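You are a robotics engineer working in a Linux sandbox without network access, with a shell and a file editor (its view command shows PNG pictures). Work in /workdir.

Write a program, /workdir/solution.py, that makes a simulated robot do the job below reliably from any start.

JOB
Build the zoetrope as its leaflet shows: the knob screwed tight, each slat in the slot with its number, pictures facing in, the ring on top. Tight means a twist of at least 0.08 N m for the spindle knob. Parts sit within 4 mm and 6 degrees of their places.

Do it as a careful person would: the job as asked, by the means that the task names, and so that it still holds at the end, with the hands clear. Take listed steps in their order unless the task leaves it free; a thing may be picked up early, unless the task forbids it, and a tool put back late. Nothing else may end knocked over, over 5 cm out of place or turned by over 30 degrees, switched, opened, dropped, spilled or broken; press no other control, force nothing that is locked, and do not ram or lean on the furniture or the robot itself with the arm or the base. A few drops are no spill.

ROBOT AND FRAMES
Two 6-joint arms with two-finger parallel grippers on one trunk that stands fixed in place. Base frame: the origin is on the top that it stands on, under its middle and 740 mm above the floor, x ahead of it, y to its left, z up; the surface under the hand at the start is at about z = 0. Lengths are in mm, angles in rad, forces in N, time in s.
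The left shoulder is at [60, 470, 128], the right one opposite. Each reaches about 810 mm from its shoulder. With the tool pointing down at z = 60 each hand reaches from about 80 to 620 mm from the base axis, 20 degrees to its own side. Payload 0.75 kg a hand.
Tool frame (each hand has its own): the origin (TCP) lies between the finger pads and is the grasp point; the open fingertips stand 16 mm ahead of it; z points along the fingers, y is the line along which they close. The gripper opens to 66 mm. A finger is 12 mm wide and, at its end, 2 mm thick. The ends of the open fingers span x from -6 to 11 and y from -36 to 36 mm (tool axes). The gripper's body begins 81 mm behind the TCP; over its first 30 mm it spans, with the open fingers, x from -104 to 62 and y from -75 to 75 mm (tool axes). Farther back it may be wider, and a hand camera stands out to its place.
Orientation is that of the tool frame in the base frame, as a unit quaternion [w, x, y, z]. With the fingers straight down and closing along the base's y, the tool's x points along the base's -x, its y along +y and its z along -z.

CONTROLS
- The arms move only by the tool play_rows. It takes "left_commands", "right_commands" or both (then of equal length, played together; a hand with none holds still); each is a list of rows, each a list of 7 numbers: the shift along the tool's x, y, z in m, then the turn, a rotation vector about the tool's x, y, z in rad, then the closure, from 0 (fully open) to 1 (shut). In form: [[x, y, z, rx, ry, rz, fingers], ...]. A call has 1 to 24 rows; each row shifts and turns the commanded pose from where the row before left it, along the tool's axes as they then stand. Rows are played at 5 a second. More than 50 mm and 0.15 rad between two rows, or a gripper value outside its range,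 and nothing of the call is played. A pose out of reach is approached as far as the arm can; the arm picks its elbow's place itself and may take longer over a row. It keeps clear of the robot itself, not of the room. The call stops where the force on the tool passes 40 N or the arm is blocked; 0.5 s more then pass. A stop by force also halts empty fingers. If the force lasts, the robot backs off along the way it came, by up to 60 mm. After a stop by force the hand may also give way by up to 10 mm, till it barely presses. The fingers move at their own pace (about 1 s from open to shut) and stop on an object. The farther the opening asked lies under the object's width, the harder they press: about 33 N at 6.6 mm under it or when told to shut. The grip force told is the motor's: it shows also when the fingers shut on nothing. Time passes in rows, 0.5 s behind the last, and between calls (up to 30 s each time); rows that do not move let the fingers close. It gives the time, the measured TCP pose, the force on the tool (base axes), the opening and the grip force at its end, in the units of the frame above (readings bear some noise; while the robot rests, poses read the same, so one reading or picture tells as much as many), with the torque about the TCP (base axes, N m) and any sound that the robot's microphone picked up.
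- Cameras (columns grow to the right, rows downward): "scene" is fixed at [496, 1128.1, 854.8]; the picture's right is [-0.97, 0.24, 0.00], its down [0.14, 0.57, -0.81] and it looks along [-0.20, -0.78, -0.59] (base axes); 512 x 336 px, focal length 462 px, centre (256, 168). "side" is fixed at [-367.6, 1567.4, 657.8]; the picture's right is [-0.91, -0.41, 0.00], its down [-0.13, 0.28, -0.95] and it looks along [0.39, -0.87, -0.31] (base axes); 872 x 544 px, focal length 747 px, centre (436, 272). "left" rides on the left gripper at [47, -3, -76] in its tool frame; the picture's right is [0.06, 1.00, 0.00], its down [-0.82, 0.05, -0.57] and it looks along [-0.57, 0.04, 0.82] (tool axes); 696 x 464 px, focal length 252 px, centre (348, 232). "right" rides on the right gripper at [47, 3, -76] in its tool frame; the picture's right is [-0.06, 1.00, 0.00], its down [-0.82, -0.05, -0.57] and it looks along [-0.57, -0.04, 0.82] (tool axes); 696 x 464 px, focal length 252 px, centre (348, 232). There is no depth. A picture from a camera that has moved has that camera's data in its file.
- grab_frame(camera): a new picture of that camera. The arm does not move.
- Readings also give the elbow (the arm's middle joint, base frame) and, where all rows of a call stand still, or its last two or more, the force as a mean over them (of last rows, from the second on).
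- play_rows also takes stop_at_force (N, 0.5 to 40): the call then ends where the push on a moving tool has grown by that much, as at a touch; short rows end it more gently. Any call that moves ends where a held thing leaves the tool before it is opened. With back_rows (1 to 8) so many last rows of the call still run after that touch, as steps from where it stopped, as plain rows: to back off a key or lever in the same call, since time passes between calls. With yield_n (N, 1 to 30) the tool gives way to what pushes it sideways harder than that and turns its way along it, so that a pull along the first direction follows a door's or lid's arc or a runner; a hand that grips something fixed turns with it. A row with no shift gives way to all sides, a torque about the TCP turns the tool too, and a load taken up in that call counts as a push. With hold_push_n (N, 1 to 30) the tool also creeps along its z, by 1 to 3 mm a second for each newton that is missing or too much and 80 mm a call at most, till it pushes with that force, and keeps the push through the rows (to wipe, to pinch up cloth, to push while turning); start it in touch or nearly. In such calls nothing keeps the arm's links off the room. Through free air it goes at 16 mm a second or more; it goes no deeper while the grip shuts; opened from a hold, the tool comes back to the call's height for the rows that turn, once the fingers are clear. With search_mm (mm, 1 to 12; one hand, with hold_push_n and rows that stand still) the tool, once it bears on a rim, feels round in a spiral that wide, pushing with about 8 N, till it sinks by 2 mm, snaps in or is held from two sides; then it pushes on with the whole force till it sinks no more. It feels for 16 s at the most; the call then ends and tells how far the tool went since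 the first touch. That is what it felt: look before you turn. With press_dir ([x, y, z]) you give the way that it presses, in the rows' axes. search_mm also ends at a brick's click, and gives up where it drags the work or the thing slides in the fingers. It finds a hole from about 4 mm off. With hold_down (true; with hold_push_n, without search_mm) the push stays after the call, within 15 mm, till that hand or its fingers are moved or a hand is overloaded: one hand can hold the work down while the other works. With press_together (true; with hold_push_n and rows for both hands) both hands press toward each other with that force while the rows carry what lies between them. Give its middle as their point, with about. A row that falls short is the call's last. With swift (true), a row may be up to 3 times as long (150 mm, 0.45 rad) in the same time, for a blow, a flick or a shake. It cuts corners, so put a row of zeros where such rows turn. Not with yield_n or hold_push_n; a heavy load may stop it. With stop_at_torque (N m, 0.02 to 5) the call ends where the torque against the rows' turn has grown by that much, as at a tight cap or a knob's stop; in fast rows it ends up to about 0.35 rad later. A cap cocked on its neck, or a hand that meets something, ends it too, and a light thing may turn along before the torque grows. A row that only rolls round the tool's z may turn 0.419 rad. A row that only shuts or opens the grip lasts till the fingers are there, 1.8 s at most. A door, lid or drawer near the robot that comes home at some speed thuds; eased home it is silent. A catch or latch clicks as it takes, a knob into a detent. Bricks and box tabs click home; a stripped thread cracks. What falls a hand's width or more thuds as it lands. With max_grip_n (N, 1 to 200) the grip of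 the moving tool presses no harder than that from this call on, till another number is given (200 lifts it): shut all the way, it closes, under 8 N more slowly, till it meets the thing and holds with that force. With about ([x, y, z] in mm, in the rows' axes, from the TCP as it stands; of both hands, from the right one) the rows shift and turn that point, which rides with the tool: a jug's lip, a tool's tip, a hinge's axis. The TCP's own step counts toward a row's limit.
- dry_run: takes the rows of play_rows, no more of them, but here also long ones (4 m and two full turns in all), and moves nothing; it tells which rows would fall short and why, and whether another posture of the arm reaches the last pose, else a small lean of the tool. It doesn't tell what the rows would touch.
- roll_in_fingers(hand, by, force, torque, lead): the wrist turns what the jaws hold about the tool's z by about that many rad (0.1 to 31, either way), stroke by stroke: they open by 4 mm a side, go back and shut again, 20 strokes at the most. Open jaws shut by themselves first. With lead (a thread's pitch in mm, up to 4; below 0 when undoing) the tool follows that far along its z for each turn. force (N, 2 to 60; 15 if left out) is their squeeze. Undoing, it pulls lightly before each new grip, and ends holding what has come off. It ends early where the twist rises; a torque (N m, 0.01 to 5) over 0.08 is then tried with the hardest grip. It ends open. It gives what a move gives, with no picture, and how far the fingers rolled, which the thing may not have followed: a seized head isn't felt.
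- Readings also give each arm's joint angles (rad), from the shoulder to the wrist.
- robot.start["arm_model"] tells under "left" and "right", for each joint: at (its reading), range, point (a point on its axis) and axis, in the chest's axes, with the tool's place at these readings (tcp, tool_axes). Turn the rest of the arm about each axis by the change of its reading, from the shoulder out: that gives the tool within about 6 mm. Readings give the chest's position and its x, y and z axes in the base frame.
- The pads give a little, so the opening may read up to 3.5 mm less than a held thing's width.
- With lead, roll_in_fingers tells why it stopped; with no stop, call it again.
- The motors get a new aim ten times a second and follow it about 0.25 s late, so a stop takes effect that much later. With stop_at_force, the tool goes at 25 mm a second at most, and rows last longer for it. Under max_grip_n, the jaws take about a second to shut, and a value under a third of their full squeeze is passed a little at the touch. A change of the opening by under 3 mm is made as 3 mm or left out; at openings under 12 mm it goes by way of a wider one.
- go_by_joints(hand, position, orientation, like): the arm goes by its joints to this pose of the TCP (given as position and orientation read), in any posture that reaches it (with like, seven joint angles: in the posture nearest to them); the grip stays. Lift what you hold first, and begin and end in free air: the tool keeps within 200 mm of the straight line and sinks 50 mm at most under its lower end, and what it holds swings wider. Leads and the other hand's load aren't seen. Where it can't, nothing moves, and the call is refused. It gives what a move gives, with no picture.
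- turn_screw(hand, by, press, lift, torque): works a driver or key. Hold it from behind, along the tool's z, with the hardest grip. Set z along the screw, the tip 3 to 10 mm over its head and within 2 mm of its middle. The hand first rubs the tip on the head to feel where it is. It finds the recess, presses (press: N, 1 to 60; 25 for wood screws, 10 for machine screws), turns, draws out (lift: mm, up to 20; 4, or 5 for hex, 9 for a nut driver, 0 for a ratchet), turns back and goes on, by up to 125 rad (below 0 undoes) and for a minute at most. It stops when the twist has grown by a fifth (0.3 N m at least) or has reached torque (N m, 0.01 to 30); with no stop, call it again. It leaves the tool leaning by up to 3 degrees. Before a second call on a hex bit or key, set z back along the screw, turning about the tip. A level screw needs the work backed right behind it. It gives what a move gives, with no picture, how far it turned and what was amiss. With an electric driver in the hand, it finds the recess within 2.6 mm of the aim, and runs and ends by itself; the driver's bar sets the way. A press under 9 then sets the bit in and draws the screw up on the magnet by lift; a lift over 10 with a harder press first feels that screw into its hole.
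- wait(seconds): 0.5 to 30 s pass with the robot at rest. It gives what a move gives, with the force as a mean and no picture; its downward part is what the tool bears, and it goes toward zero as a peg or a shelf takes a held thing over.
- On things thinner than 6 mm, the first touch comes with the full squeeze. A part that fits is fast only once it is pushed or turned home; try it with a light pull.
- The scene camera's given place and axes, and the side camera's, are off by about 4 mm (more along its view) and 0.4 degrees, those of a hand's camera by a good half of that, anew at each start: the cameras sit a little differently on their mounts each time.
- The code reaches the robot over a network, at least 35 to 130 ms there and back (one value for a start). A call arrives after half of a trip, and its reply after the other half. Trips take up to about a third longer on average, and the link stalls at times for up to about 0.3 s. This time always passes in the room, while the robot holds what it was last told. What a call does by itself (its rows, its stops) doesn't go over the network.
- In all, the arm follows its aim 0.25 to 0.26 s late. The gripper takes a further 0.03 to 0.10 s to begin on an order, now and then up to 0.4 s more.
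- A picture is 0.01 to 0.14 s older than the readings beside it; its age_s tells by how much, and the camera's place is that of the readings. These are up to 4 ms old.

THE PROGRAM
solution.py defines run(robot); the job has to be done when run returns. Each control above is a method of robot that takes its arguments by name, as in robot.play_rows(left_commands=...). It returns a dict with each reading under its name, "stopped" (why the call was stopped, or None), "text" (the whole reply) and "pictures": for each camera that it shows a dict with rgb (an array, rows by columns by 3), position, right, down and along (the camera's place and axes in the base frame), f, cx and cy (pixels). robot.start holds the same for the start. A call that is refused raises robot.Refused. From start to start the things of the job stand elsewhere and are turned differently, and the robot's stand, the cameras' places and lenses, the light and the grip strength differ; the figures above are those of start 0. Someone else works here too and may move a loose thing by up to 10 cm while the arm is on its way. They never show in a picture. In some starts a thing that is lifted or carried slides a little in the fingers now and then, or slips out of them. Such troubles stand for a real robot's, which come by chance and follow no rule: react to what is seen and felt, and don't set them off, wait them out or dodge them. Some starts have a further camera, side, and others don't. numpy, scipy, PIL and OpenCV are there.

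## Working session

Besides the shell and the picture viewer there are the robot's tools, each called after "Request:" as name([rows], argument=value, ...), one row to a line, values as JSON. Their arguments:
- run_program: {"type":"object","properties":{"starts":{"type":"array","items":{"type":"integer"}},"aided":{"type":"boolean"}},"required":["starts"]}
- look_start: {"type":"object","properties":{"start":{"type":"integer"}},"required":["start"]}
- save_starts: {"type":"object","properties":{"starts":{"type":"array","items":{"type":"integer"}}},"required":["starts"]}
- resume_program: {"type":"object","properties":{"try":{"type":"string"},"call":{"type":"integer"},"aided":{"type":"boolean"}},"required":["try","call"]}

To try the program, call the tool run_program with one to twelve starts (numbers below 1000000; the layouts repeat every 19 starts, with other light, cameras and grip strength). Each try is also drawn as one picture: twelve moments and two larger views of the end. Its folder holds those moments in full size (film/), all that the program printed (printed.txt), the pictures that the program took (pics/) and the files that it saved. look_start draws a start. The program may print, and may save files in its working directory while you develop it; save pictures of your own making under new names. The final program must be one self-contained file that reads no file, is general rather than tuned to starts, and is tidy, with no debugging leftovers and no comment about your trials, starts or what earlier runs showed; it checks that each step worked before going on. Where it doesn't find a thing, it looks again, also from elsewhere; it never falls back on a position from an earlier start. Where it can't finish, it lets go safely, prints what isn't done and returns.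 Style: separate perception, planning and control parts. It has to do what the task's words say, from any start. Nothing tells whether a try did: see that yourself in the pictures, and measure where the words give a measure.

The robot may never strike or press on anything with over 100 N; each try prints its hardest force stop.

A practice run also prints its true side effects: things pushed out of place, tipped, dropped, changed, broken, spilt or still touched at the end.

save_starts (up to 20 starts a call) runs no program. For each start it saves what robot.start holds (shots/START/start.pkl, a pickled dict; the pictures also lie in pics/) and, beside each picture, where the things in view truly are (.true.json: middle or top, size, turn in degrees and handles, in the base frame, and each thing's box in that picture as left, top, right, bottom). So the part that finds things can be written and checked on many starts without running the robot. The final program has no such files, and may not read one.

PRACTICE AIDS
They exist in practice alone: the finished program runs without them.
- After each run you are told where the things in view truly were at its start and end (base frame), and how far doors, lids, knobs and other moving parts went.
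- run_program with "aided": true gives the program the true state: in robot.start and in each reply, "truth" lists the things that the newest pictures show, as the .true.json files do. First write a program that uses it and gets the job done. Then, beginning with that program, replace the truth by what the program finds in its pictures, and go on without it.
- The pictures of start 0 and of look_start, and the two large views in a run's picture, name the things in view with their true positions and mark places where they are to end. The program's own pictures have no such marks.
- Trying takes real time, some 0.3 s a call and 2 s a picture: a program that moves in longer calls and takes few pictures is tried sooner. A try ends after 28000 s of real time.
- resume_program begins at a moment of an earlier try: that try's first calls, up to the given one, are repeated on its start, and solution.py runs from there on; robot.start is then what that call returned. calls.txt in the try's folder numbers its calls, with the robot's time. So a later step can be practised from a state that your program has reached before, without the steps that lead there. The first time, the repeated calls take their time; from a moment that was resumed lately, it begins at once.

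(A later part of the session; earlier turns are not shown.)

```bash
                if length(twist_between(arm.tool, tool_at(10))[3:]) > 20:
                    self.mover.travel(arm, tool_at(14, 35))
                arm.glide(tool_at(10, 15))
                self.check_grip(arm)
                self.lookout.confirm_base(arm, self.lookout.check_load(arm))
                if length(mouth()[:3, 3] - before[:3, 3]) < 6:
                    break
            arm.glide(tool_at(7, out, along), 10)
            arm.settle(arm.above(tool_at(0, out, along), 5), tolerance(1, 1.2, 0.6, 2.2), arm.in_hand[:3, 3])
            arm.lower(9 - depth(), 4)
            self.calibration.loosen("disc", self.TOUCHED)
            self.check_grip(arm)
            if depth() > 3:
                arm.lower(SLOT_DEPTH + 6 - depth())
                if depth() > SLOT_DEPTH - 3:
                    break
            self.rise(arm, depth() + 10)
        else:
            raise Trouble(f"slat {number} does not go into its slot")
        if number + 1 in NUMBERS:
            arm.relax()
            self.swing_round(arm, wrapped(WORK_HEADING - heading(self.scene.seat(number + 1)[:3, 0])))
            arm.lower(4, 1)
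        self.let_go(arm, 14)
        self.scene.mounted.append(number)
        self.rise(arm)
        self.check_seat(arm, number)

    # ----- the ring

    def lay_ring(self):
        arm = self.pick("ring")
        tops = SEATS["disc"] + RIM_TOP - SLOT_DEPTH + SLAT_HEIGHT
        _, frame = choose_placing(self.planner, arm, self.scene.seat("ring"))
        if frame is None:
            raise Trouble("the drum is out of reach")

        def tool_at(height, miss=0):
            return pose(self.scene.axis + miss + height * Z, frame[:3, :3]) @ inverse(arm.in_hand)

        for miss in self.misses() * 2:
            for _ in range(4):
                before = self.scene.axis
                if length(twist_between(arm.tool, tool_at(tops + 15))[3:]) > 20:
                    self.mover.travel(arm, tool_at(tops + 28))
                self.check_grip(arm)
                self.lookout.check_load(arm)
                self.lookout.confirm_base(arm)
                if length(self.scene.axis - before) < 6:
                    break
            arm.glide(tool_at(tops + 8, miss), 10)
            arm.settle(arm.above(tool_at(tops - 4, miss), 10), tolerance(0.7, 4, 0.8, 2.5), arm.in_hand[:3, 3])
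            arm.lower(arm.load_frame[2, 3] - SEATS["ring"] + 5, 6)
            self.calibration.loosen("disc", self.TOUCHED)
            if arm.load_frame[2, 3] < SEATS["ring"] + 4:
                break
            self.rise(arm, 20)
        else:
            raise Trouble("the ring does not go over the slats")
        self.let_go(arm, 14)
        self.scene.mounted.append("ring")
        self.rise(arm)
        self.check_seat(arm, "ring")
E
cat >> src/55_grips.py <<'E'


def choose_turning(planner, angle):
    """The grip, on the disc's rim or on a slat in it, for turning it by this angle; and the width that it takes."""
    scene, best = planner.scene, (math.inf, None, None)
    disc, onward = scene.frame("disc"), turned_about(scene.axis, angle * Z)
    for arm, number in itertools.product(planner.arms, NUMBERS):
        seated = number in scene.mounted
        width = SLAT_THICKNESS if seated else DISC_RADIUS - RIM_INNER
        tip = (0, 0, SLAT_HEIGHT - SLOT_DEPTH - 17) if seated else ((DISC_RADIUS + RIM_INNER) / 2 - SLOT_RADIUS, 0, -6)
        tools = [disc @ slot_frame(number) @ pinch(tip, tool_axes(sign * math.pi / 2), 0) for sign in (1, -1)]
        options = [(planner.effort(arm, onward @ tool), tool, STAND_OFF * Z) for tool in tools
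                   if abs(wrapped(heading(-tool[:3, 0]) - heading(tool[:3, 3] - arm.chain.shoulder)) + angle) < 2.6]
        cost, tool = planner.best_pose(arm, options, planner.room(arm, width + 14, ["disc", number], other_hand=False))
        if cost < best[0]:
            best = cost, Grip(arm, inverse(disc) @ tool, width + 14), width
    if best[1] is None:
        raise Trouble("no hand can turn the disc")
    return best[1:]
E
cat > src/90_job.py <<'E'


# ======================================================================================
# The job
# ======================================================================================

class Job:
    """The leaflet's steps in their order, each tried again after a mishap."""

    ORDER = ("bearing", "disc", "spacer", "knob", *NUMBERS, "ring")
    TRIES = 4

    def __init__(self, robot):
        start = robot.start
        chest = pose(start["chest position"], np.array(start["chest axes"]).T)
        self.robot = robot
        self.calibration = Calibration({side: Chain(start["arm_model"][side], chest) for side in SIDES})
        self.arms = [Arm(robot, side, self.calibration) for side in SIDES]
        self.scene = Scene(self.calibration)
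        self.planner = Planner(self.scene, self.arms)
        self.mover = Mover(self.planner)
        self.lookout = Lookout(self.calibration, self.scene, self.planner, self.mover)
        self.fitter = Fitter(self.calibration, self.scene, self.planner, self.mover, self.lookout)

    def prepare(self):
        for side in SIDES:
            self.lookout.calibrate_mount(side, self.robot.start["pictures"][side])
        self.lookout.survey()
        self.lookout.read_racks()

    def mount(self, name):
        if name in ("bearing", "disc"):
            self.fitter.bring_foot_near()
        if name in NUMBERS:
            self.fitter.insert_slat(name)
        elif name == "knob":
            self.lookout.study(self.mover.nearest((self.scene.hints.get(name) or [self.scene.axis])[0])[0], "disc")
            self.fitter.screw_knob()
        elif name == "ring":
            self.fitter.lay_ring()
        else:
            self.fitter.slip_on(name)

    def build(self):
        self.prepare()
        for name in self.ORDER:
            if name not in self.scene.mounted:
                self.mount(name)


def run(robot):
    Job(robot).build()
E
cat > dev/spy.py <<'E'


import pickle, traceback, time, sys, os
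np.set_printoptions(precision=1, suppress=True, linewidth=220)
OUT = open('out.txt', 'w')
U6 = np.array([57.3, 57.3, 57.3, 1, 1, 1])
ST = dict(calls=0, t=0.0, pics=0, depth=0)
SHOTS = []
def say(*a): print(f"{ST['calls']:4d} {ST['t']:5.0f} " + ' ' * ST['depth'], *a, file=OUT, flush=True)
class Spy:
    def __init__(s, robot):
        s.robot = robot; s.start = robot.start; s.Refused = robot.Refused
    def __getattr__(s, n):
        def f(**k):
            r = getattr(s.robot, n)(**k); ST['calls'] += 1; ST['t'] = r.get('t', ST['t']); ST['reply'] = {a: b for a, b in r.items() if a != 'pictures'}
            if n == 'grab_frame': ST['pics'] += 1; ST['truth'] = r.get('truth'); ST['raw'] = r['pictures'][k['camera']]['rgb']
            if r.get('stopped'): say('STOPPED', r['stopped'][:150])
            return r
        return f
def brief(x):
    if isinstance(x, Arm): return x.side[0].upper()
    if isinstance(x, View): return 'v%s' % getattr(x, 'id', '')
    if isinstance(x, Fit): return 'fit(%.2f,%d)' % (x.share, x.count)
    if isinstance(x, np.ndarray): return str(x[:3, 3]) + '^%.1f>%.0f' % (tilt_of(x) / DEG, heading(x[:3, 0]) / DEG) if x.shape == (4, 4) else str(x) if x.size < 7 else '.'
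    if isinstance(x, (tuple, list)): return '(' + ','.join(map(brief, x[:5])) + ')'
    if isinstance(x, (float, np.floating)): return '%.2f' % x
    return str(x) if x is None or isinstance(x, (str, int, bool, np.bool_)) else ''
def trace(owner, name, enter=False, after=None, nargs=3):
    g = globals() if owner is None else None; f = g[name] if g else getattr(owner, name)
    def w(*a, **k):
        head = name + ' ' + ' '.join(filter(None, map(brief, a[:nargs])))
        if enter: say(head); ST['depth'] += 1
        try: r = f(*a, **k)
        except Trouble as e:
            if not getattr(e, 'said', 0): say('TROUBLE', name, e); e.said = 1
            raise
        finally: ST['depth'] -= enter
        if after: say(head, '->', brief(r), after(r, *a))
        elif not enter: say(head, '->', brief(r))
        return r
    if g: g[name] = w
    else: setattr(owner, name, w)
def true_of(name, near=None):
    T = [t for t in ST.get('truth') or [] if t['name'].endswith('slat' if name in NUMBERS else name)]
    if not T: return ''
    t = min(T, key=lambda t: length(np.array(t['centre']) - near)) if near is not None else T[0]
    return f"true {t['centre']} ^{t['tilt']}>{t['yaw']}"
def centre(name, F): return carry(F, Z * {'foot': 47.5, 'disc': 13, 'ring': 8, 'knob': 8.5, 'bearing': 6, 'spacer': 6}.get(name, 42.5))
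def both(name, F): return '' if F is None else f'est {centre(name, F)} ^{tilt_of(F) / DEG:.1f}>{heading(F[:3, 0]) / DEG:.0f} ' + true_of(name, centre(name, F))
_look = Arm.look
def look(self):
    v = _look(self); v.id = ST['pics']; os.makedirs('v', exist_ok=True); cv2.imwrite('v/%d.jpg' % v.id, np.clip(v.rgb, 0, 255).astype(np.uint8)[..., ::-1], [cv2.IMWRITE_JPEG_QUALITY, 97])
    SHOTS.append(dict(id=v.id, side=v.side, camera=v.camera, tool=v.tool, gap=v.gap, focal=v.focal, centre=v.centre, truth=ST['truth'], load=self.load, as_taken=self.as_taken, in_hand=self.in_hand, things=JOB.scene.things(), mounted=list(JOB.scene.mounted), boards=dict(JOB.scene.boards), joints=v.joints, read=v.read))
    return v
Arm.look = look
_best = best_fit
def best_fit(*a, **k):
    ST['fit'] = _best(*a, **k); ST['moved'] = twist_between(a[2], ST['fit'].pose) * U6; return ST['fit']
lastfit = lambda: brief(ST.get('fit')) + ' d' + str(ST.get('moved'))
exec(open('/workdir/dev/hooks.py').read())
def keep(name):
    JOB.robot = None
    for a in JOB.arms: a.robot = None
    pickle.dump((dict(cal=JOB.calibration.__dict__, scene={k: v for k, v in JOB.scene.__dict__.items() if k != 'landmarks'}, look={k: v for k, v in JOB.lookout.__dict__.items() if k not in ('calibration', 'scene', 'planner', 'mover')},
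                      arms=[{k: v for k, v in a.__dict__.items() if k not in ('robot', 'calibration', 'chain')} for a in JOB.arms], chains=None) | dict(cal={k: v for k, v in JOB.calibration.__dict__.items() if k != 'chains'}), START, {k: ST[k] for k in ('calls', 'pics')}), open(f'k_{name}.pkl', 'wb'))
    JOB.robot = ROBOT
    for a in JOB.arms: a.robot = ROBOT
    say('KEPT', name)
def restore(path):
    global START
    K, START, st = pickle.load(open('/workdir/runs/' + path + '.pkl', 'rb')); ROBOT.start = START; ST.update(st)
    job = Job(ROBOT); job.calibration.__dict__.update(K['cal']); job.scene.__dict__.update(K['scene']); job.scene.landmarks = job.calibration.landmarks; job.lookout.__dict__.update(K['look'])
    for a, d in zip(job.arms, K['arms']): a.__dict__.update(d)
    job.prepare = lambda: None
    return job
_mount = Job.mount
def mount(self, name):
    if not os.path.exists(f'k_{name}.pkl'): keep(name)
    return _mount(self, name)
Job.mount = mount
RESUME = None
def go(job): job.build()
def run(robot):
    global JOB, ROBOT, START
    ROBOT = Spy(robot); START = {k: v for k, v in robot.start.items() if k != 'pictures'}
    JOB = restore(RESUME) if RESUME else Job(ROBOT)
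    try: go(JOB)
    except Exception: traceback.print_exc(file=OUT); OUT.flush()
    finally:
        say('END', JOB.scene.mounted, 'cpu', round(time.process_time())); pickle.dump(SHOTS, open('shots.pkl', 'wb'))
E
cat > dev/hooks.py <<'E'
for n in ('survey', 'study', 'find', 'confirm_base'): trace(Lookout, n, True)
trace(Lookout, 'read_racks', True, lambda r, s: sorted((k, v[:2, 3].round().tolist()) for k, v in s.scene.places.items() if k in NUMBERS))
trace(Lookout, 'sight', after=lambda r, s, v, n: f'{lastfit()} m{s.calibration.misfit:.0f} ' + both(n, s.scene.landmarks.get(n)) if r else lastfit())
trace(Lookout, 'candidates', nargs=0)
trace(Lookout, 'recognise', after=lambda r, s, v, n: both(n, s.scene.frame(n)))
trace(Lookout, 'refit', after=lambda r, s, v, n: lastfit() + ' ' + both(n, s.scene.frame(n)))
trace(Lookout, 'check_load', after=lambda r, s, a: lastfit() + ' ' + both(a.load, a.load_frame))
trace(Lookout, 'offset_from_seat', after=lambda r, s, v, n: lastfit() + ' ' + both(n, ST['fit'].pose))
trace(None, 'fit_tube', nargs=1)
trace(None, 'choose_grip', after=lambda r, p, n: 'tool ' + brief(p.scene.frame(n) @ r.hold @ pose(axes=np.diag([-1, 1, -1]))))
for n in ('pick', 'put_down', 'put_aside', 'bring_foot_near', 'slip_on', 'check_seat', 'screw_knob', 'tighten', 'insert_slat', 'lay_ring', 'bring_slot_round'): trace(Fitter, n, True)
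trace(Fitter, 'close_on', nargs=2, after=lambda r, s, a, t, w: f'gap {a.gap} off {twist_between(t, a.tool) * U6}')
trace(Fitter, 'swing_round')
_settle = Arm.settle
def settle(self, tool, tol, point=(0, 0, 0), *a, **k):
    n = ST['calls']; r = _settle(self, tool, tol, point, *a, **k)
    if not r: say('settle failed', ST['calls'] - n, twist_between(tool @ pose(point), self.tool @ pose(point)) * U6)
    return r
Arm.settle = settle
_lower = Arm.lower
def lower(self, depth, *a, **k):
    z = self.tool[2, 3]; r = _lower(self, depth, *a, **k)
    if self.load: say('lower %.1f went %.1f' % (depth, z - self.tool[2, 3]), self.load_frame[:3, 3] - JOB.scene.axis, 'gap', self.gap)
    return r
Arm.lower = lower
trace(Arm, 'feel_round', after=lambda r, a, w: a.load_frame[:3, 3] - JOB.scene.axis)
trace(Arm, 'roll', after=lambda r, a, *x: 'j5 %.2f z %.1f mz %.2f' % (a.joints[5], a.tool[2, 3], a.moment[2]))
E
cat > dev/build.sh <<'E'
#!/bin/bash
# usage: dev/build.sh final | dev/build.sh [extra dev files]   (dev build with tracing)
cd /workdir
if [ "$1" = final ]; then cat src/*.py > solution.py
else (cat src/*.py; sed '/^exec(open/{r dev/hooks.py
d}' dev/spy.py; [ $# -gt 0 ] && cat "$@") > solution.py; fi
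python -m py_compile solution.py && wc -l solution.py
E
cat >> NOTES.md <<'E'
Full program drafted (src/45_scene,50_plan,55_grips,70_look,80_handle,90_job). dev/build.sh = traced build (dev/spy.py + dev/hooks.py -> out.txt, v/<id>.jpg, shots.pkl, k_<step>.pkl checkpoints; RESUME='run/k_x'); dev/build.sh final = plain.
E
dev/build.sh; python -m pyflakes solution.py 2>/dev/null | head
```

```text
2324 solution.py
```

```bash
cd /workdir && ls -la . src dev && wc -l src/*
```

```text
.:
total 160
drwxr-xr-x 10 agent agent   4096 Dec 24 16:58 .
drwxr-xr-x 22 root  root    4096 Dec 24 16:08 ..
drwxr-xr-x  2 agent agent   4096 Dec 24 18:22 __pycache__
drwxr-xr-x  2 agent agent   4096 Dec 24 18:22 dev
drwxr-xr-x  2 agent agent   4096 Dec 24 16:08 pics
drwxr-xr-x 31 agent agent   4096 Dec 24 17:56 runs
drwxr-xr-x 21 agent agent   4096 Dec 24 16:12 shots
-rw-r--r--  1 agent agent 115679 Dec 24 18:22 solution.py
drwxr-xr-x  2 agent agent   4096 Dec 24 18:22 src
drwxr-xr-x  3 agent agent   4096 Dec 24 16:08 start0
drwxr-xr-x  2 agent agent   4096 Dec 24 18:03 tmp

dev:
total 148
drwxr-xr-x  2 agent agent 4096 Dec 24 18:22 .
drwxr-xr-x 10 agent agent 4096 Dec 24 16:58 ..
-rw-r--r--  1 agent agent 2112 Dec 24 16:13 base0.py
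-rwxr-xr-x  1 agent agent  332 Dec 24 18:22 build.sh
-rw-r--r--  1 agent agent 2619 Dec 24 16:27 cal1.py
-rw-r--r--  1 agent agent 2849 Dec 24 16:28 cal2.py
-rw-r--r--  1 agent agent 2612 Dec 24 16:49 cal3.py
-rw-r--r--  1 agent agent 3568 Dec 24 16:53 cal4.py
-rw-r--r--  1 agent agent  877 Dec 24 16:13 e1.py
-rw-r--r--  1 agent agent 2942 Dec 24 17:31 e10.py
-rw-r--r--  1 agent agent 1685 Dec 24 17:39 e11.py
-rw-r--r--  1 agent agent 2403 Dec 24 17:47 e12.py
-rw-r--r--  1 agent agent  474 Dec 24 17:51 e13.py
-rw-r--r--  1 agent agent 1006 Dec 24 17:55 e14.py
-rw-r--r--  1 agent agent  750 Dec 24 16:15 e2.py
-rw-r--r--  1 agent agent 2027 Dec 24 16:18 e3.py
-rw-r--r--  1 agent agent 1951 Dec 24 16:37 e4.py
-rw-r--r--  1 agent agent  812 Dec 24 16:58 e5.py
-rw-r--r--  1 agent agent 4014 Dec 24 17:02 e6.py
-rw-r--r--  1 agent agent 3648 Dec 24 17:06 e7.py
-rw-r--r--  1 agent agent 2468 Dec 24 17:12 e8.py
-rw-r--r--  1 agent agent 1339 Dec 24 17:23 e9.py
-rw-r--r--  1 agent agent 2030 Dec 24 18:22 hooks.py
-rw-r--r--  1 agent agent 1320 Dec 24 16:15 kin0.py
-rw-r--r--  1 agent agent  628 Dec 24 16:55 lay.py
-rw-r--r--  1 agent agent 2086 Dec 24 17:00 load.py
-rw-r--r--  1 agent agent  872 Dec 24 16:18 log0.py
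-rw-r--r--  1 agent agent 1125 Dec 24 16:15 mont.py
-rw-r--r--  1 agent agent 5302 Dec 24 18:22 spy.py
-rw-r--r--  1 agent agent 2138 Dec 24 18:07 srv.py
-rw-r--r--  1 agent agent 1351 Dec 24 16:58 t1.py
-rw-r--r--  1 agent agent  739 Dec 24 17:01 t2.py
-rw-r--r--  1 agent agent 4635 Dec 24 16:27 vis0.py
-rw-r--r--  1 agent agent 4947 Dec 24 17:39 x0.py

src:
total 136
drwxr-xr-x  2 agent agent  4096 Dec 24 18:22 .
drwxr-xr-x 10 agent agent  4096 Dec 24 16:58 ..
-rw-r--r--  1 agent agent  8156 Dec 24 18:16 10_geometry.py
-rw-r--r--  1 agent agent 11117 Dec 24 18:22 20_edges.py
-rw-r--r--  1 agent agent  7972 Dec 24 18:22 25_shapes.py
-rw-r--r--  1 agent agent  9521 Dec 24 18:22 30_find.py
-rw-r--r--  1 agent agent  2972 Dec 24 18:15 35_read.py
-rw-r--r--  1 agent agent  5282 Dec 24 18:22 40_filter.py
-rw-r--r--  1 agent agent  3077 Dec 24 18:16 45_scene.py
-rw-r--r--  1 agent agent  8464 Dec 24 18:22 50_plan.py
-rw-r--r--  1 agent agent  6619 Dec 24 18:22 55_grips.py
-rw-r--r--  1 agent agent 10260 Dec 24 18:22 60_arm.py
-rw-r--r--  1 agent agent 15611 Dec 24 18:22 70_look.py
-rw-r--r--  1 agent agent 17429 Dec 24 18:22 80_handle.py
-rw-r--r--  1 agent agent  1910 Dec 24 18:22 90_job.py
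   207 src/10_geometry.py
   216 src/20_edges.py
   159 src/25_shapes.py
   180 src/30_find.py
    53 src/35_read.py
   107 src/40_filter.py
    69 src/45_scene.py
   167 src/50_plan.py
   136 src/55_grips.py
   200 src/60_arm.py
   291 src/70_look.py
   371 src/80_handle.py
    52 src/90_job.py
  2208 total
```

```bash
cd /workdir && cat dev/build.sh dev/spy.py dev/hooks.py && cat src/00* src/10* 2>/dev/null
```

```text
#!/bin/bash
# usage: dev/build.sh final | dev/build.sh [extra dev files]   (dev build with tracing)
cd /workdir
if [ "$1" = final ]; then cat src/*.py > solution.py
else (cat src/*.py; sed '/^exec(open/{r dev/hooks.py
d}' dev/spy.py; [ $# -gt 0 ] && cat "$@") > solution.py; fi
python -m py_compile solution.py && wc -l solution.py


import pickle, traceback, time, sys, os
np.set_printoptions(precision=1, suppress=True, linewidth=220)
OUT = open('out.txt', 'w')
U6 = np.array([57.3, 57.3, 57.3, 1, 1, 1])
ST = dict(calls=0, t=0.0, pics=0, depth=0)
SHOTS = []
def say(*a): print(f"{ST['calls']:4d} {ST['t']:5.0f} " + ' ' * ST['depth'], *a, file=OUT, flush=True)
class Spy:
    def __init__(s, robot):
        s.robot = robot; s.start = robot.start; s.Refused = robot.Refused
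    def __getattr__(s, n):
        def f(**k):
            r = getattr(s.robot, n)(**k); ST['calls'] += 1; ST['t'] = r.get('t', ST['t']); ST['reply'] = {a: b for a, b in r.items() if a != 'pictures'}
            if n == 'grab_frame': ST['pics'] += 1; ST['truth'] = r.get('truth'); ST['raw'] = r['pictures'][k['camera']]['rgb']
            if r.get('stopped'): say('STOPPED', r['stopped'][:150])
            return r
        return f
def brief(x):
    if isinstance(x, Arm): return x.side[0].upper()
    if isinstance(x, View): return 'v%s' % getattr(x, 'id', '')
    if isinstance(x, Fit): return 'fit(%.2f,%d)' % (x.share, x.count)
    if isinstance(x, np.ndarray): return str(x[:3, 3]) + '^%.1f>%.0f' % (tilt_of(x) / DEG, heading(x[:3, 0]) / DEG) if x.shape == (4, 4) else str(x) if x.size < 7 else '.'
    if isinstance(x, (tuple, list)): return '(' + ','.join(map(brief, x[:5])) + ')'
    if isinstance(x, (float, np.floating)): return '%.2f' % x
    return str(x) if x is None or isinstance(x, (str, int, bool, np.bool_)) else ''
def trace(owner, name, enter=False, after=None, nargs=3):
    g = globals() if owner is None else None; f = g[name] if g else getattr(owner, name)
    def w(*a, **k):
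        head = name + ' ' + ' '.join(filter(None, map(brief, a[:nargs])))
        if enter: say(head); ST['depth'] += 1
        try: r = f(*a, **k)
        except Trouble as e:
            if not getattr(e, 'said', 0): say('TROUBLE', name, e); e.said = 1
            raise
        finally: ST['depth'] -= enter
        if after: say(head, '->', brief(r), after(r, *a))
        elif not enter: say(head, '->', brief(r))
        return r
    if g: g[name] = w
    else: setattr(owner, name, w)
def true_of(name, near=None):
    T = [t for t in ST.get('truth') or [] if t['name'].endswith('slat' if name in NUMBERS else name)]
    if not T: return ''
    t = min(T, key=lambda t: length(np.array(t['centre']) - near)) if near is not None else T[0]
    return f"true {t['centre']} ^{t['tilt']}>{t['yaw']}"
def centre(name, F): return carry(F, Z * {'foot': 47.5, 'disc': 13, 'ring': 8, 'knob': 8.5, 'bearing': 6, 'spacer': 6}.get(name, 42.5))
def both(name, F): return '' if F is None else f'est {centre(name, F)} ^{tilt_of(F) / DEG:.1f}>{heading(F[:3, 0]) / DEG:.0f} ' + true_of(name, centre(name, F))
_look = Arm.look
def look(self):
    v = _look(self); v.id = ST['pics']; os.makedirs('v', exist_ok=True); cv2.imwrite('v/%d.jpg' % v.id, np.clip(v.rgb, 0, 255).astype(np.uint8)[..., ::-1], [cv2.IMWRITE_JPEG_QUALITY, 97])
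    SHOTS.append(dict(id=v.id, side=v.side, camera=v.camera, tool=v.tool, gap=v.gap, focal=v.focal, centre=v.centre, truth=ST['truth'], load=self.load, as_taken=self.as_taken, in_hand=self.in_hand, things=JOB.scene.things(), mounted=list(JOB.scene.mounted), boards=dict(JOB.scene.boards), joints=v.joints, read=v.read))
    return v
Arm.look = look
_best = best_fit
def best_fit(*a, **k):
    ST['fit'] = _best(*a, **k); ST['moved'] = twist_between(a[2], ST['fit'].pose) * U6; return ST['fit']
lastfit = lambda: brief(ST.get('fit')) + ' d' + str(ST.get('moved'))
exec(open('/workdir/dev/hooks.py').read())
def keep(name):
    JOB.robot = None
    for a in JOB.arms: a.robot = None
    pickle.dump((dict(cal=JOB.calibration.__dict__, scene={k: v for k, v in JOB.scene.__dict__.items() if k != 'landmarks'}, look={k: v for k, v in JOB.lookout.__dict__.items() if k not in ('calibration', 'scene', 'planner', 'mover')},
                      arms=[{k: v for k, v in a.__dict__.items() if k not in ('robot', 'calibration', 'chain')} for a in JOB.arms], chains=None) | dict(cal={k: v for k, v in JOB.calibration.__dict__.items() if k != 'chains'}), START, {k: ST[k] for k in ('calls', 'pics')}), open(f'k_{name}.pkl', 'wb'))
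    JOB.robot = ROBOT
    for a in JOB.arms: a.robot = ROBOT
    say('KEPT', name)
def restore(path):
    global START
    K, START, st = pickle.load(open('/workdir/runs/' + path + '.pkl', 'rb')); ROBOT.start = START; ST.update(st)
    job = Job(ROBOT); job.calibration.__dict__.update(K['cal']); job.scene.__dict__.update(K['scene']); job.scene.landmarks = job.calibration.landmarks; job.lookout.__dict__.update(K['look'])
    for a, d in zip(job.arms, K['arms']): a.__dict__.update(d)
    job.prepare = lambda: None
    return job
_mount = Job.mount
def mount(self, name):
    if not os.path.exists(f'k_{name}.pkl'): keep(name)
    return _mount(self, name)
Job.mount = mount
RESUME = None
def go(job): job.build()
def run(robot):
    global JOB, ROBOT, START
    ROBOT = Spy(robot); START = {k: v for k, v in robot.start.items() if k != 'pictures'}
    JOB = restore(RESUME) if RESUME else Job(ROBOT)
    try: go(JOB)
    except Exception: traceback.print_exc(file=OUT); OUT.flush()
    finally:
        say('END', JOB.scene.mounted, 'cpu', round(time.process_time())); pickle.dump(SHOTS, open('shots.pkl', 'wb'))
for n in ('survey', 'study', 'find', 'confirm_base'): trace(Lookout, n, True)
trace(Lookout, 'read_racks', True, lambda r, s: sorted((k, v[:2, 3].round().tolist()) for k, v in s.scene.places.items() if k in NUMBERS))
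trace(Lookout, 'sight', after=lambda r, s, v, n: f'{lastfit()} m{s.calibration.misfit:.0f} ' + both(n, s.scene.landmarks.get(n)) if r else lastfit())
trace(Lookout, 'candidates', nargs=0)
trace(Lookout, 'recognise', after=lambda r, s, v, n: both(n, s.scene.frame(n)))
trace(Lookout, 'refit', after=lambda r, s, v, n: lastfit() + ' ' + both(n, s.scene.frame(n)))
trace(Lookout, 'check_load', after=lambda r, s, a: lastfit() + ' ' + both(a.load, a.load_frame))
trace(Lookout, 'offset_from_seat', after=lambda r, s, v, n: lastfit() + ' ' + both(n, ST['fit'].pose))
trace(None, 'fit_tube', nargs=1)
trace(None, 'choose_grip', after=lambda r, p, n: 'tool ' + brief(p.scene.frame(n) @ r.hold @ pose(axes=np.diag([-1, 1, -1]))))
for n in ('pick', 'put_down', 'put_aside', 'bring_foot_near', 'slip_on', 'check_seat', 'screw_knob', 'tighten', 'insert_slat', 'lay_ring', 'bring_slot_round'): trace(Fitter, n, True)
trace(Fitter, 'close_on', nargs=2, after=lambda r, s, a, t, w: f'gap {a.gap} off {twist_between(t, a.tool) * U6}')
trace(Fitter, 'swing_round')
_settle = Arm.settle
def settle(self, tool, tol, point=(0, 0, 0), *a, **k):
    n = ST['calls']; r = _settle(self, tool, tol, point, *a, **k)
    if not r: say('settle failed', ST['calls'] - n, twist_between(tool @ pose(point), self.tool @ pose(point)) * U6)
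    return r
Arm.settle = settle
_lower = Arm.lower
def lower(self, depth, *a, **k):
    z = self.tool[2, 3]; r = _lower(self, depth, *a, **k)
    if self.load: say('lower %.1f went %.1f' % (depth, z - self.tool[2, 3]), self.load_frame[:3, 3] - JOB.scene.axis, 'gap', self.gap)
    return r
Arm.lower = lower
trace(Arm, 'feel_round', after=lambda r, a, w: a.load_frame[:3, 3] - JOB.scene.axis)
trace(Arm, 'roll', after=lambda r, a, *x: 'j5 %.2f z %.1f mz %.2f' % (a.joints[5], a.tool[2, 3], a.moment[2]))
"""Builds the zoetrope: bearing, disc, spacer and knob on the spindle, twelve slats, then the ring.

Lengths are in mm and angles in rad. A pose is a 4 x 4 matrix in the base frame. A twist is a
turn about a pose's own origin (three numbers, base axes) followed by a shift (three numbers).
"""
import copy
import functools
import itertools
import math
from collections import namedtuple

import cv2
import numpy as np
from scipy.optimize import linear_sum_assignment
from scipy.sparse.csgraph import dijkstra
from scipy.spatial import ConvexHull
from scipy.spatial.transform import Rotation

# ======================================================================================
# Geometry
# ======================================================================================

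DEG = math.pi / 180
X, Y, Z = np.eye(3)
SIDES = ("left", "right")


class Trouble(Exception):
    """A step that did not work."""


def turn(vector):
    """Rotation matrix of a rotation vector."""
    return cv2.Rodrigues(np.array(vector, float))[0]


def turn_of(matrix):
    """Rotation vector of a rotation matrix."""
    return Rotation.from_matrix(matrix).as_rotvec()


def unit(vector):
    vector = np.asarray(vector, float)
    return vector / np.maximum(np.linalg.norm(vector, axis=-1, keepdims=True), 1e-12)


def length(vector):
    return float(np.linalg.norm(vector))


def wrapped(angle, period=2 * math.pi):
    return (angle + period / 2) % period - period / 2


def heading(vector):
    return math.atan2(vector[1], vector[0])


def toward(angle):
    return np.array([math.cos(angle), math.sin(angle), 0.0])


def pose(position=(0, 0, 0), axes=None):
    result = np.eye(4)
    result[:3, 3] = position
    if axes is not None:
        result[:3, :3] = axes
    return result


def inverse(frame):
    return pose(-frame[:3, :3].T @ frame[:3, 3], frame[:3, :3].T)


def carry(frame, points):
    """Points given in a frame, expressed in the frame's parent."""
    return np.asarray(points, float) @ frame[:3, :3].T + frame[:3, 3]


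def shifted(frame, shift):
    return pose(frame[:3, 3] + shift, frame[:3, :3])


def twisted(frame, twist):
    return pose(frame[:3, 3] + twist[3:], turn(twist[:3]) @ frame[:3, :3])


def twist_between(first, second):
    return np.r_[turn_of(second[:3, :3] @ first[:3, :3].T), second[:3, 3] - first[:3, 3]]


def turned_about(point, vector):
    """The motion that turns everything about a point."""
    axes = turn(vector)
    return pose(point - axes @ point, axes)


def turn_onto(first, second):
    """The least rotation that takes one direction onto another."""
    axis = np.cross(first, second)
    return turn(unit(axis) * math.atan2(length(axis), float(np.dot(first, second))))


def tilt_of(frame):
    return math.acos(min(1.0, max(-1.0, frame[2, 2])))


def cross_matrix(v):
    return np.array([[0, -v[2], v[1]], [v[2], 0, -v[0]], [-v[1], v[0], 0]])


def tool_axes(yaw, lean=0.0, bank=0.0):
    """Fingers down with the camera looking toward the heading yaw; lean swings the fingers that way."""
    return turn(yaw * Z) @ turn(-lean * Y) @ turn(bank * X) @ np.diag([-1.0, 1.0, -1.0])


def spread(turns, shifts):
    """Covariance of a twist from its standard deviations."""
    return np.diag(np.r_[np.broadcast_to(turns, 3), np.broadcast_to(shifts, 3)] ** 2)


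def spread_in(frame, turns, shifts, point):
    """Covariance of a twist at a point, from standard deviations about a frame's origin and along its axes."""
    move = np.block([[np.eye(3), np.zeros((3, 3))], [cross_matrix(frame[:3, 3] - point), np.eye(3)]])
    move = move @ np.kron(np.eye(2), frame[:3, :3])
    return move @ spread(turns, shifts) @ move.T


class Chain:
    """An arm's six joints, taken from the robot's own model, and the errors that it may have."""

    USED = [0, 1, 3, 4, 5, 6]
    # Joint zeros, sag under gravity, tilts of the axes, shifts of the links, the camera's mount.
    ERRORS = np.r_[np.array([0.8, 0.8, 0.8, 2, 2, 2]) * DEG, np.full(6, 0.25 * DEG), np.full(18, 0.25 * DEG),
                   np.full(3, 2.0), np.full(15, 0.8), np.full(3, 0.25 * DEG), np.full(3, 2.5)]
    MOUNT = slice(48, 54)

    def __init__(self, model, chest):
        at = np.array(model["at"])[self.USED]
        self.limits = np.array(model["range"])[self.USED]
        self.points = carry(chest, np.array(model["point"])[self.USED])
        self.axes = unit(np.array(model["axis"])[self.USED]) @ chest[:3, :3].T
        self.home = chest @ pose(model["tcp"], Rotation.from_matrix(np.array(model["tool_axes"]).T).as_matrix())
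        self.home, self.points, self.axes, _ = self.walk(-at)
        self.shoulder = self.points[1]
        upper = self.points[2] - self.shoulder
        self.upper, self.kink = length(upper), math.atan2(upper[0], upper[2])
        self.fore = length(self.points[4] - self.points[2])
        self.hand = length(self.home[:3, 3] - self.points[4])

    def walk(self, joints, errors=None):
        """The tool's pose, and each joint's point, axis and link rotation."""
        frame, points, axes, links = np.eye(4), [], [], []
        for j in range(6):
            links.append(frame[:3, :3])
            if errors is not None:
                slip = turned_about(self.points[j], errors[12 + 3 * j:15 + 3 * j])
                frame = frame @ shifted(slip, errors[30 + 3 * j:33 + 3 * j])
            points.append(carry(frame, self.points[j]))
            axes.append(frame[:3, :3] @ self.axes[j])
            frame = frame @ turned_about(self.points[j], self.axes[j] * joints[j])
        return frame @ self.home, np.array(points), np.array(axes), links

    def forward(self, joints):
        return self.walk(joints)[0]

    def jacobian(self, joints, point):
        """Twist at a point per unit of each joint."""
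        _, points, axes, _ = self.walk(joints)
        return np.r_[axes.T, np.cross(axes, point - points).T]

    def levers(self, joints):
        """The tool's ideal pose, and roughly how hard gravity pulls at each joint."""
        ideal, points, axes, _ = self.walk(joints)
        arms = points - ideal[:3, 3]
        return ideal, (arms[:, 0] * axes[:, 1] - arms[:, 1] * axes[:, 0]) / np.array([500, 500, 500, 200, 200, 200])

    def distortion(self, joints, errors):
        """The motion from the tool's read pose to its true one."""
        ideal, lever = self.levers(joints)
        return self.walk(joints + errors[:6] + errors[6:12] * lever, errors)[0] @ inverse(ideal)

    def distortion_slopes(self, joints, errors):
        """The twist of that motion, at the origin, per unit of each error."""
        lever = self.levers(joints)[1]
        _, points, axes, links = self.walk(joints + errors[:6] + errors[6:12] * lever, errors)
        screws = np.r_[axes.T, np.cross(points, axes).T]
        tilts = [np.r_[link, cross_matrix(point) @ link] for link, point in zip(links, points)]
        shifts = [np.r_[np.zeros((3, 3)), link] for link in links]
        return np.hstack([screws, screws * lever] + tilts + shifts + [np.zeros((6, 6))])

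    def solve(self, tool, margin=0.0):
        """Joint angles for a pose with the elbow up, or None where a joint is within margin of its end."""
        wrist = tool[:3, 3] - self.hand * tool[:3, 2] - self.shoulder
        cosine = (wrist @ wrist - self.upper ** 2 - self.fore ** 2) / (2 * self.upper * self.fore)
        if abs(cosine) > 1 or math.acos(cosine) < 2 * margin:
            return None
        bend, yaw = math.acos(cosine), heading(wrist)
        lift = math.atan2(math.hypot(*wrist[:2]), wrist[2]) - self.kink
        lift -= math.atan2(self.fore * math.sin(bend), self.upper + self.fore * cosine)
        rest = (turn(yaw * Z) @ turn((lift + bend + self.kink) * Y)).T @ tool[:3, :3] @ self.home[:3, :3].T
        joints = np.array([yaw, lift, bend + self.kink, math.atan2(rest[1, 2], rest[0, 2]),
                           math.acos(min(1.0, rest[2, 2])), math.atan2(rest[2, 1], -rest[2, 0])])
        joints[[0, 3, 5]] *= np.sign(self.axes[[0, 3, 5], 2])
        if (joints < self.limits[:, 0] + margin).any() or (joints > self.limits[:, 1] - margin).any():
            return None
        return joints
```

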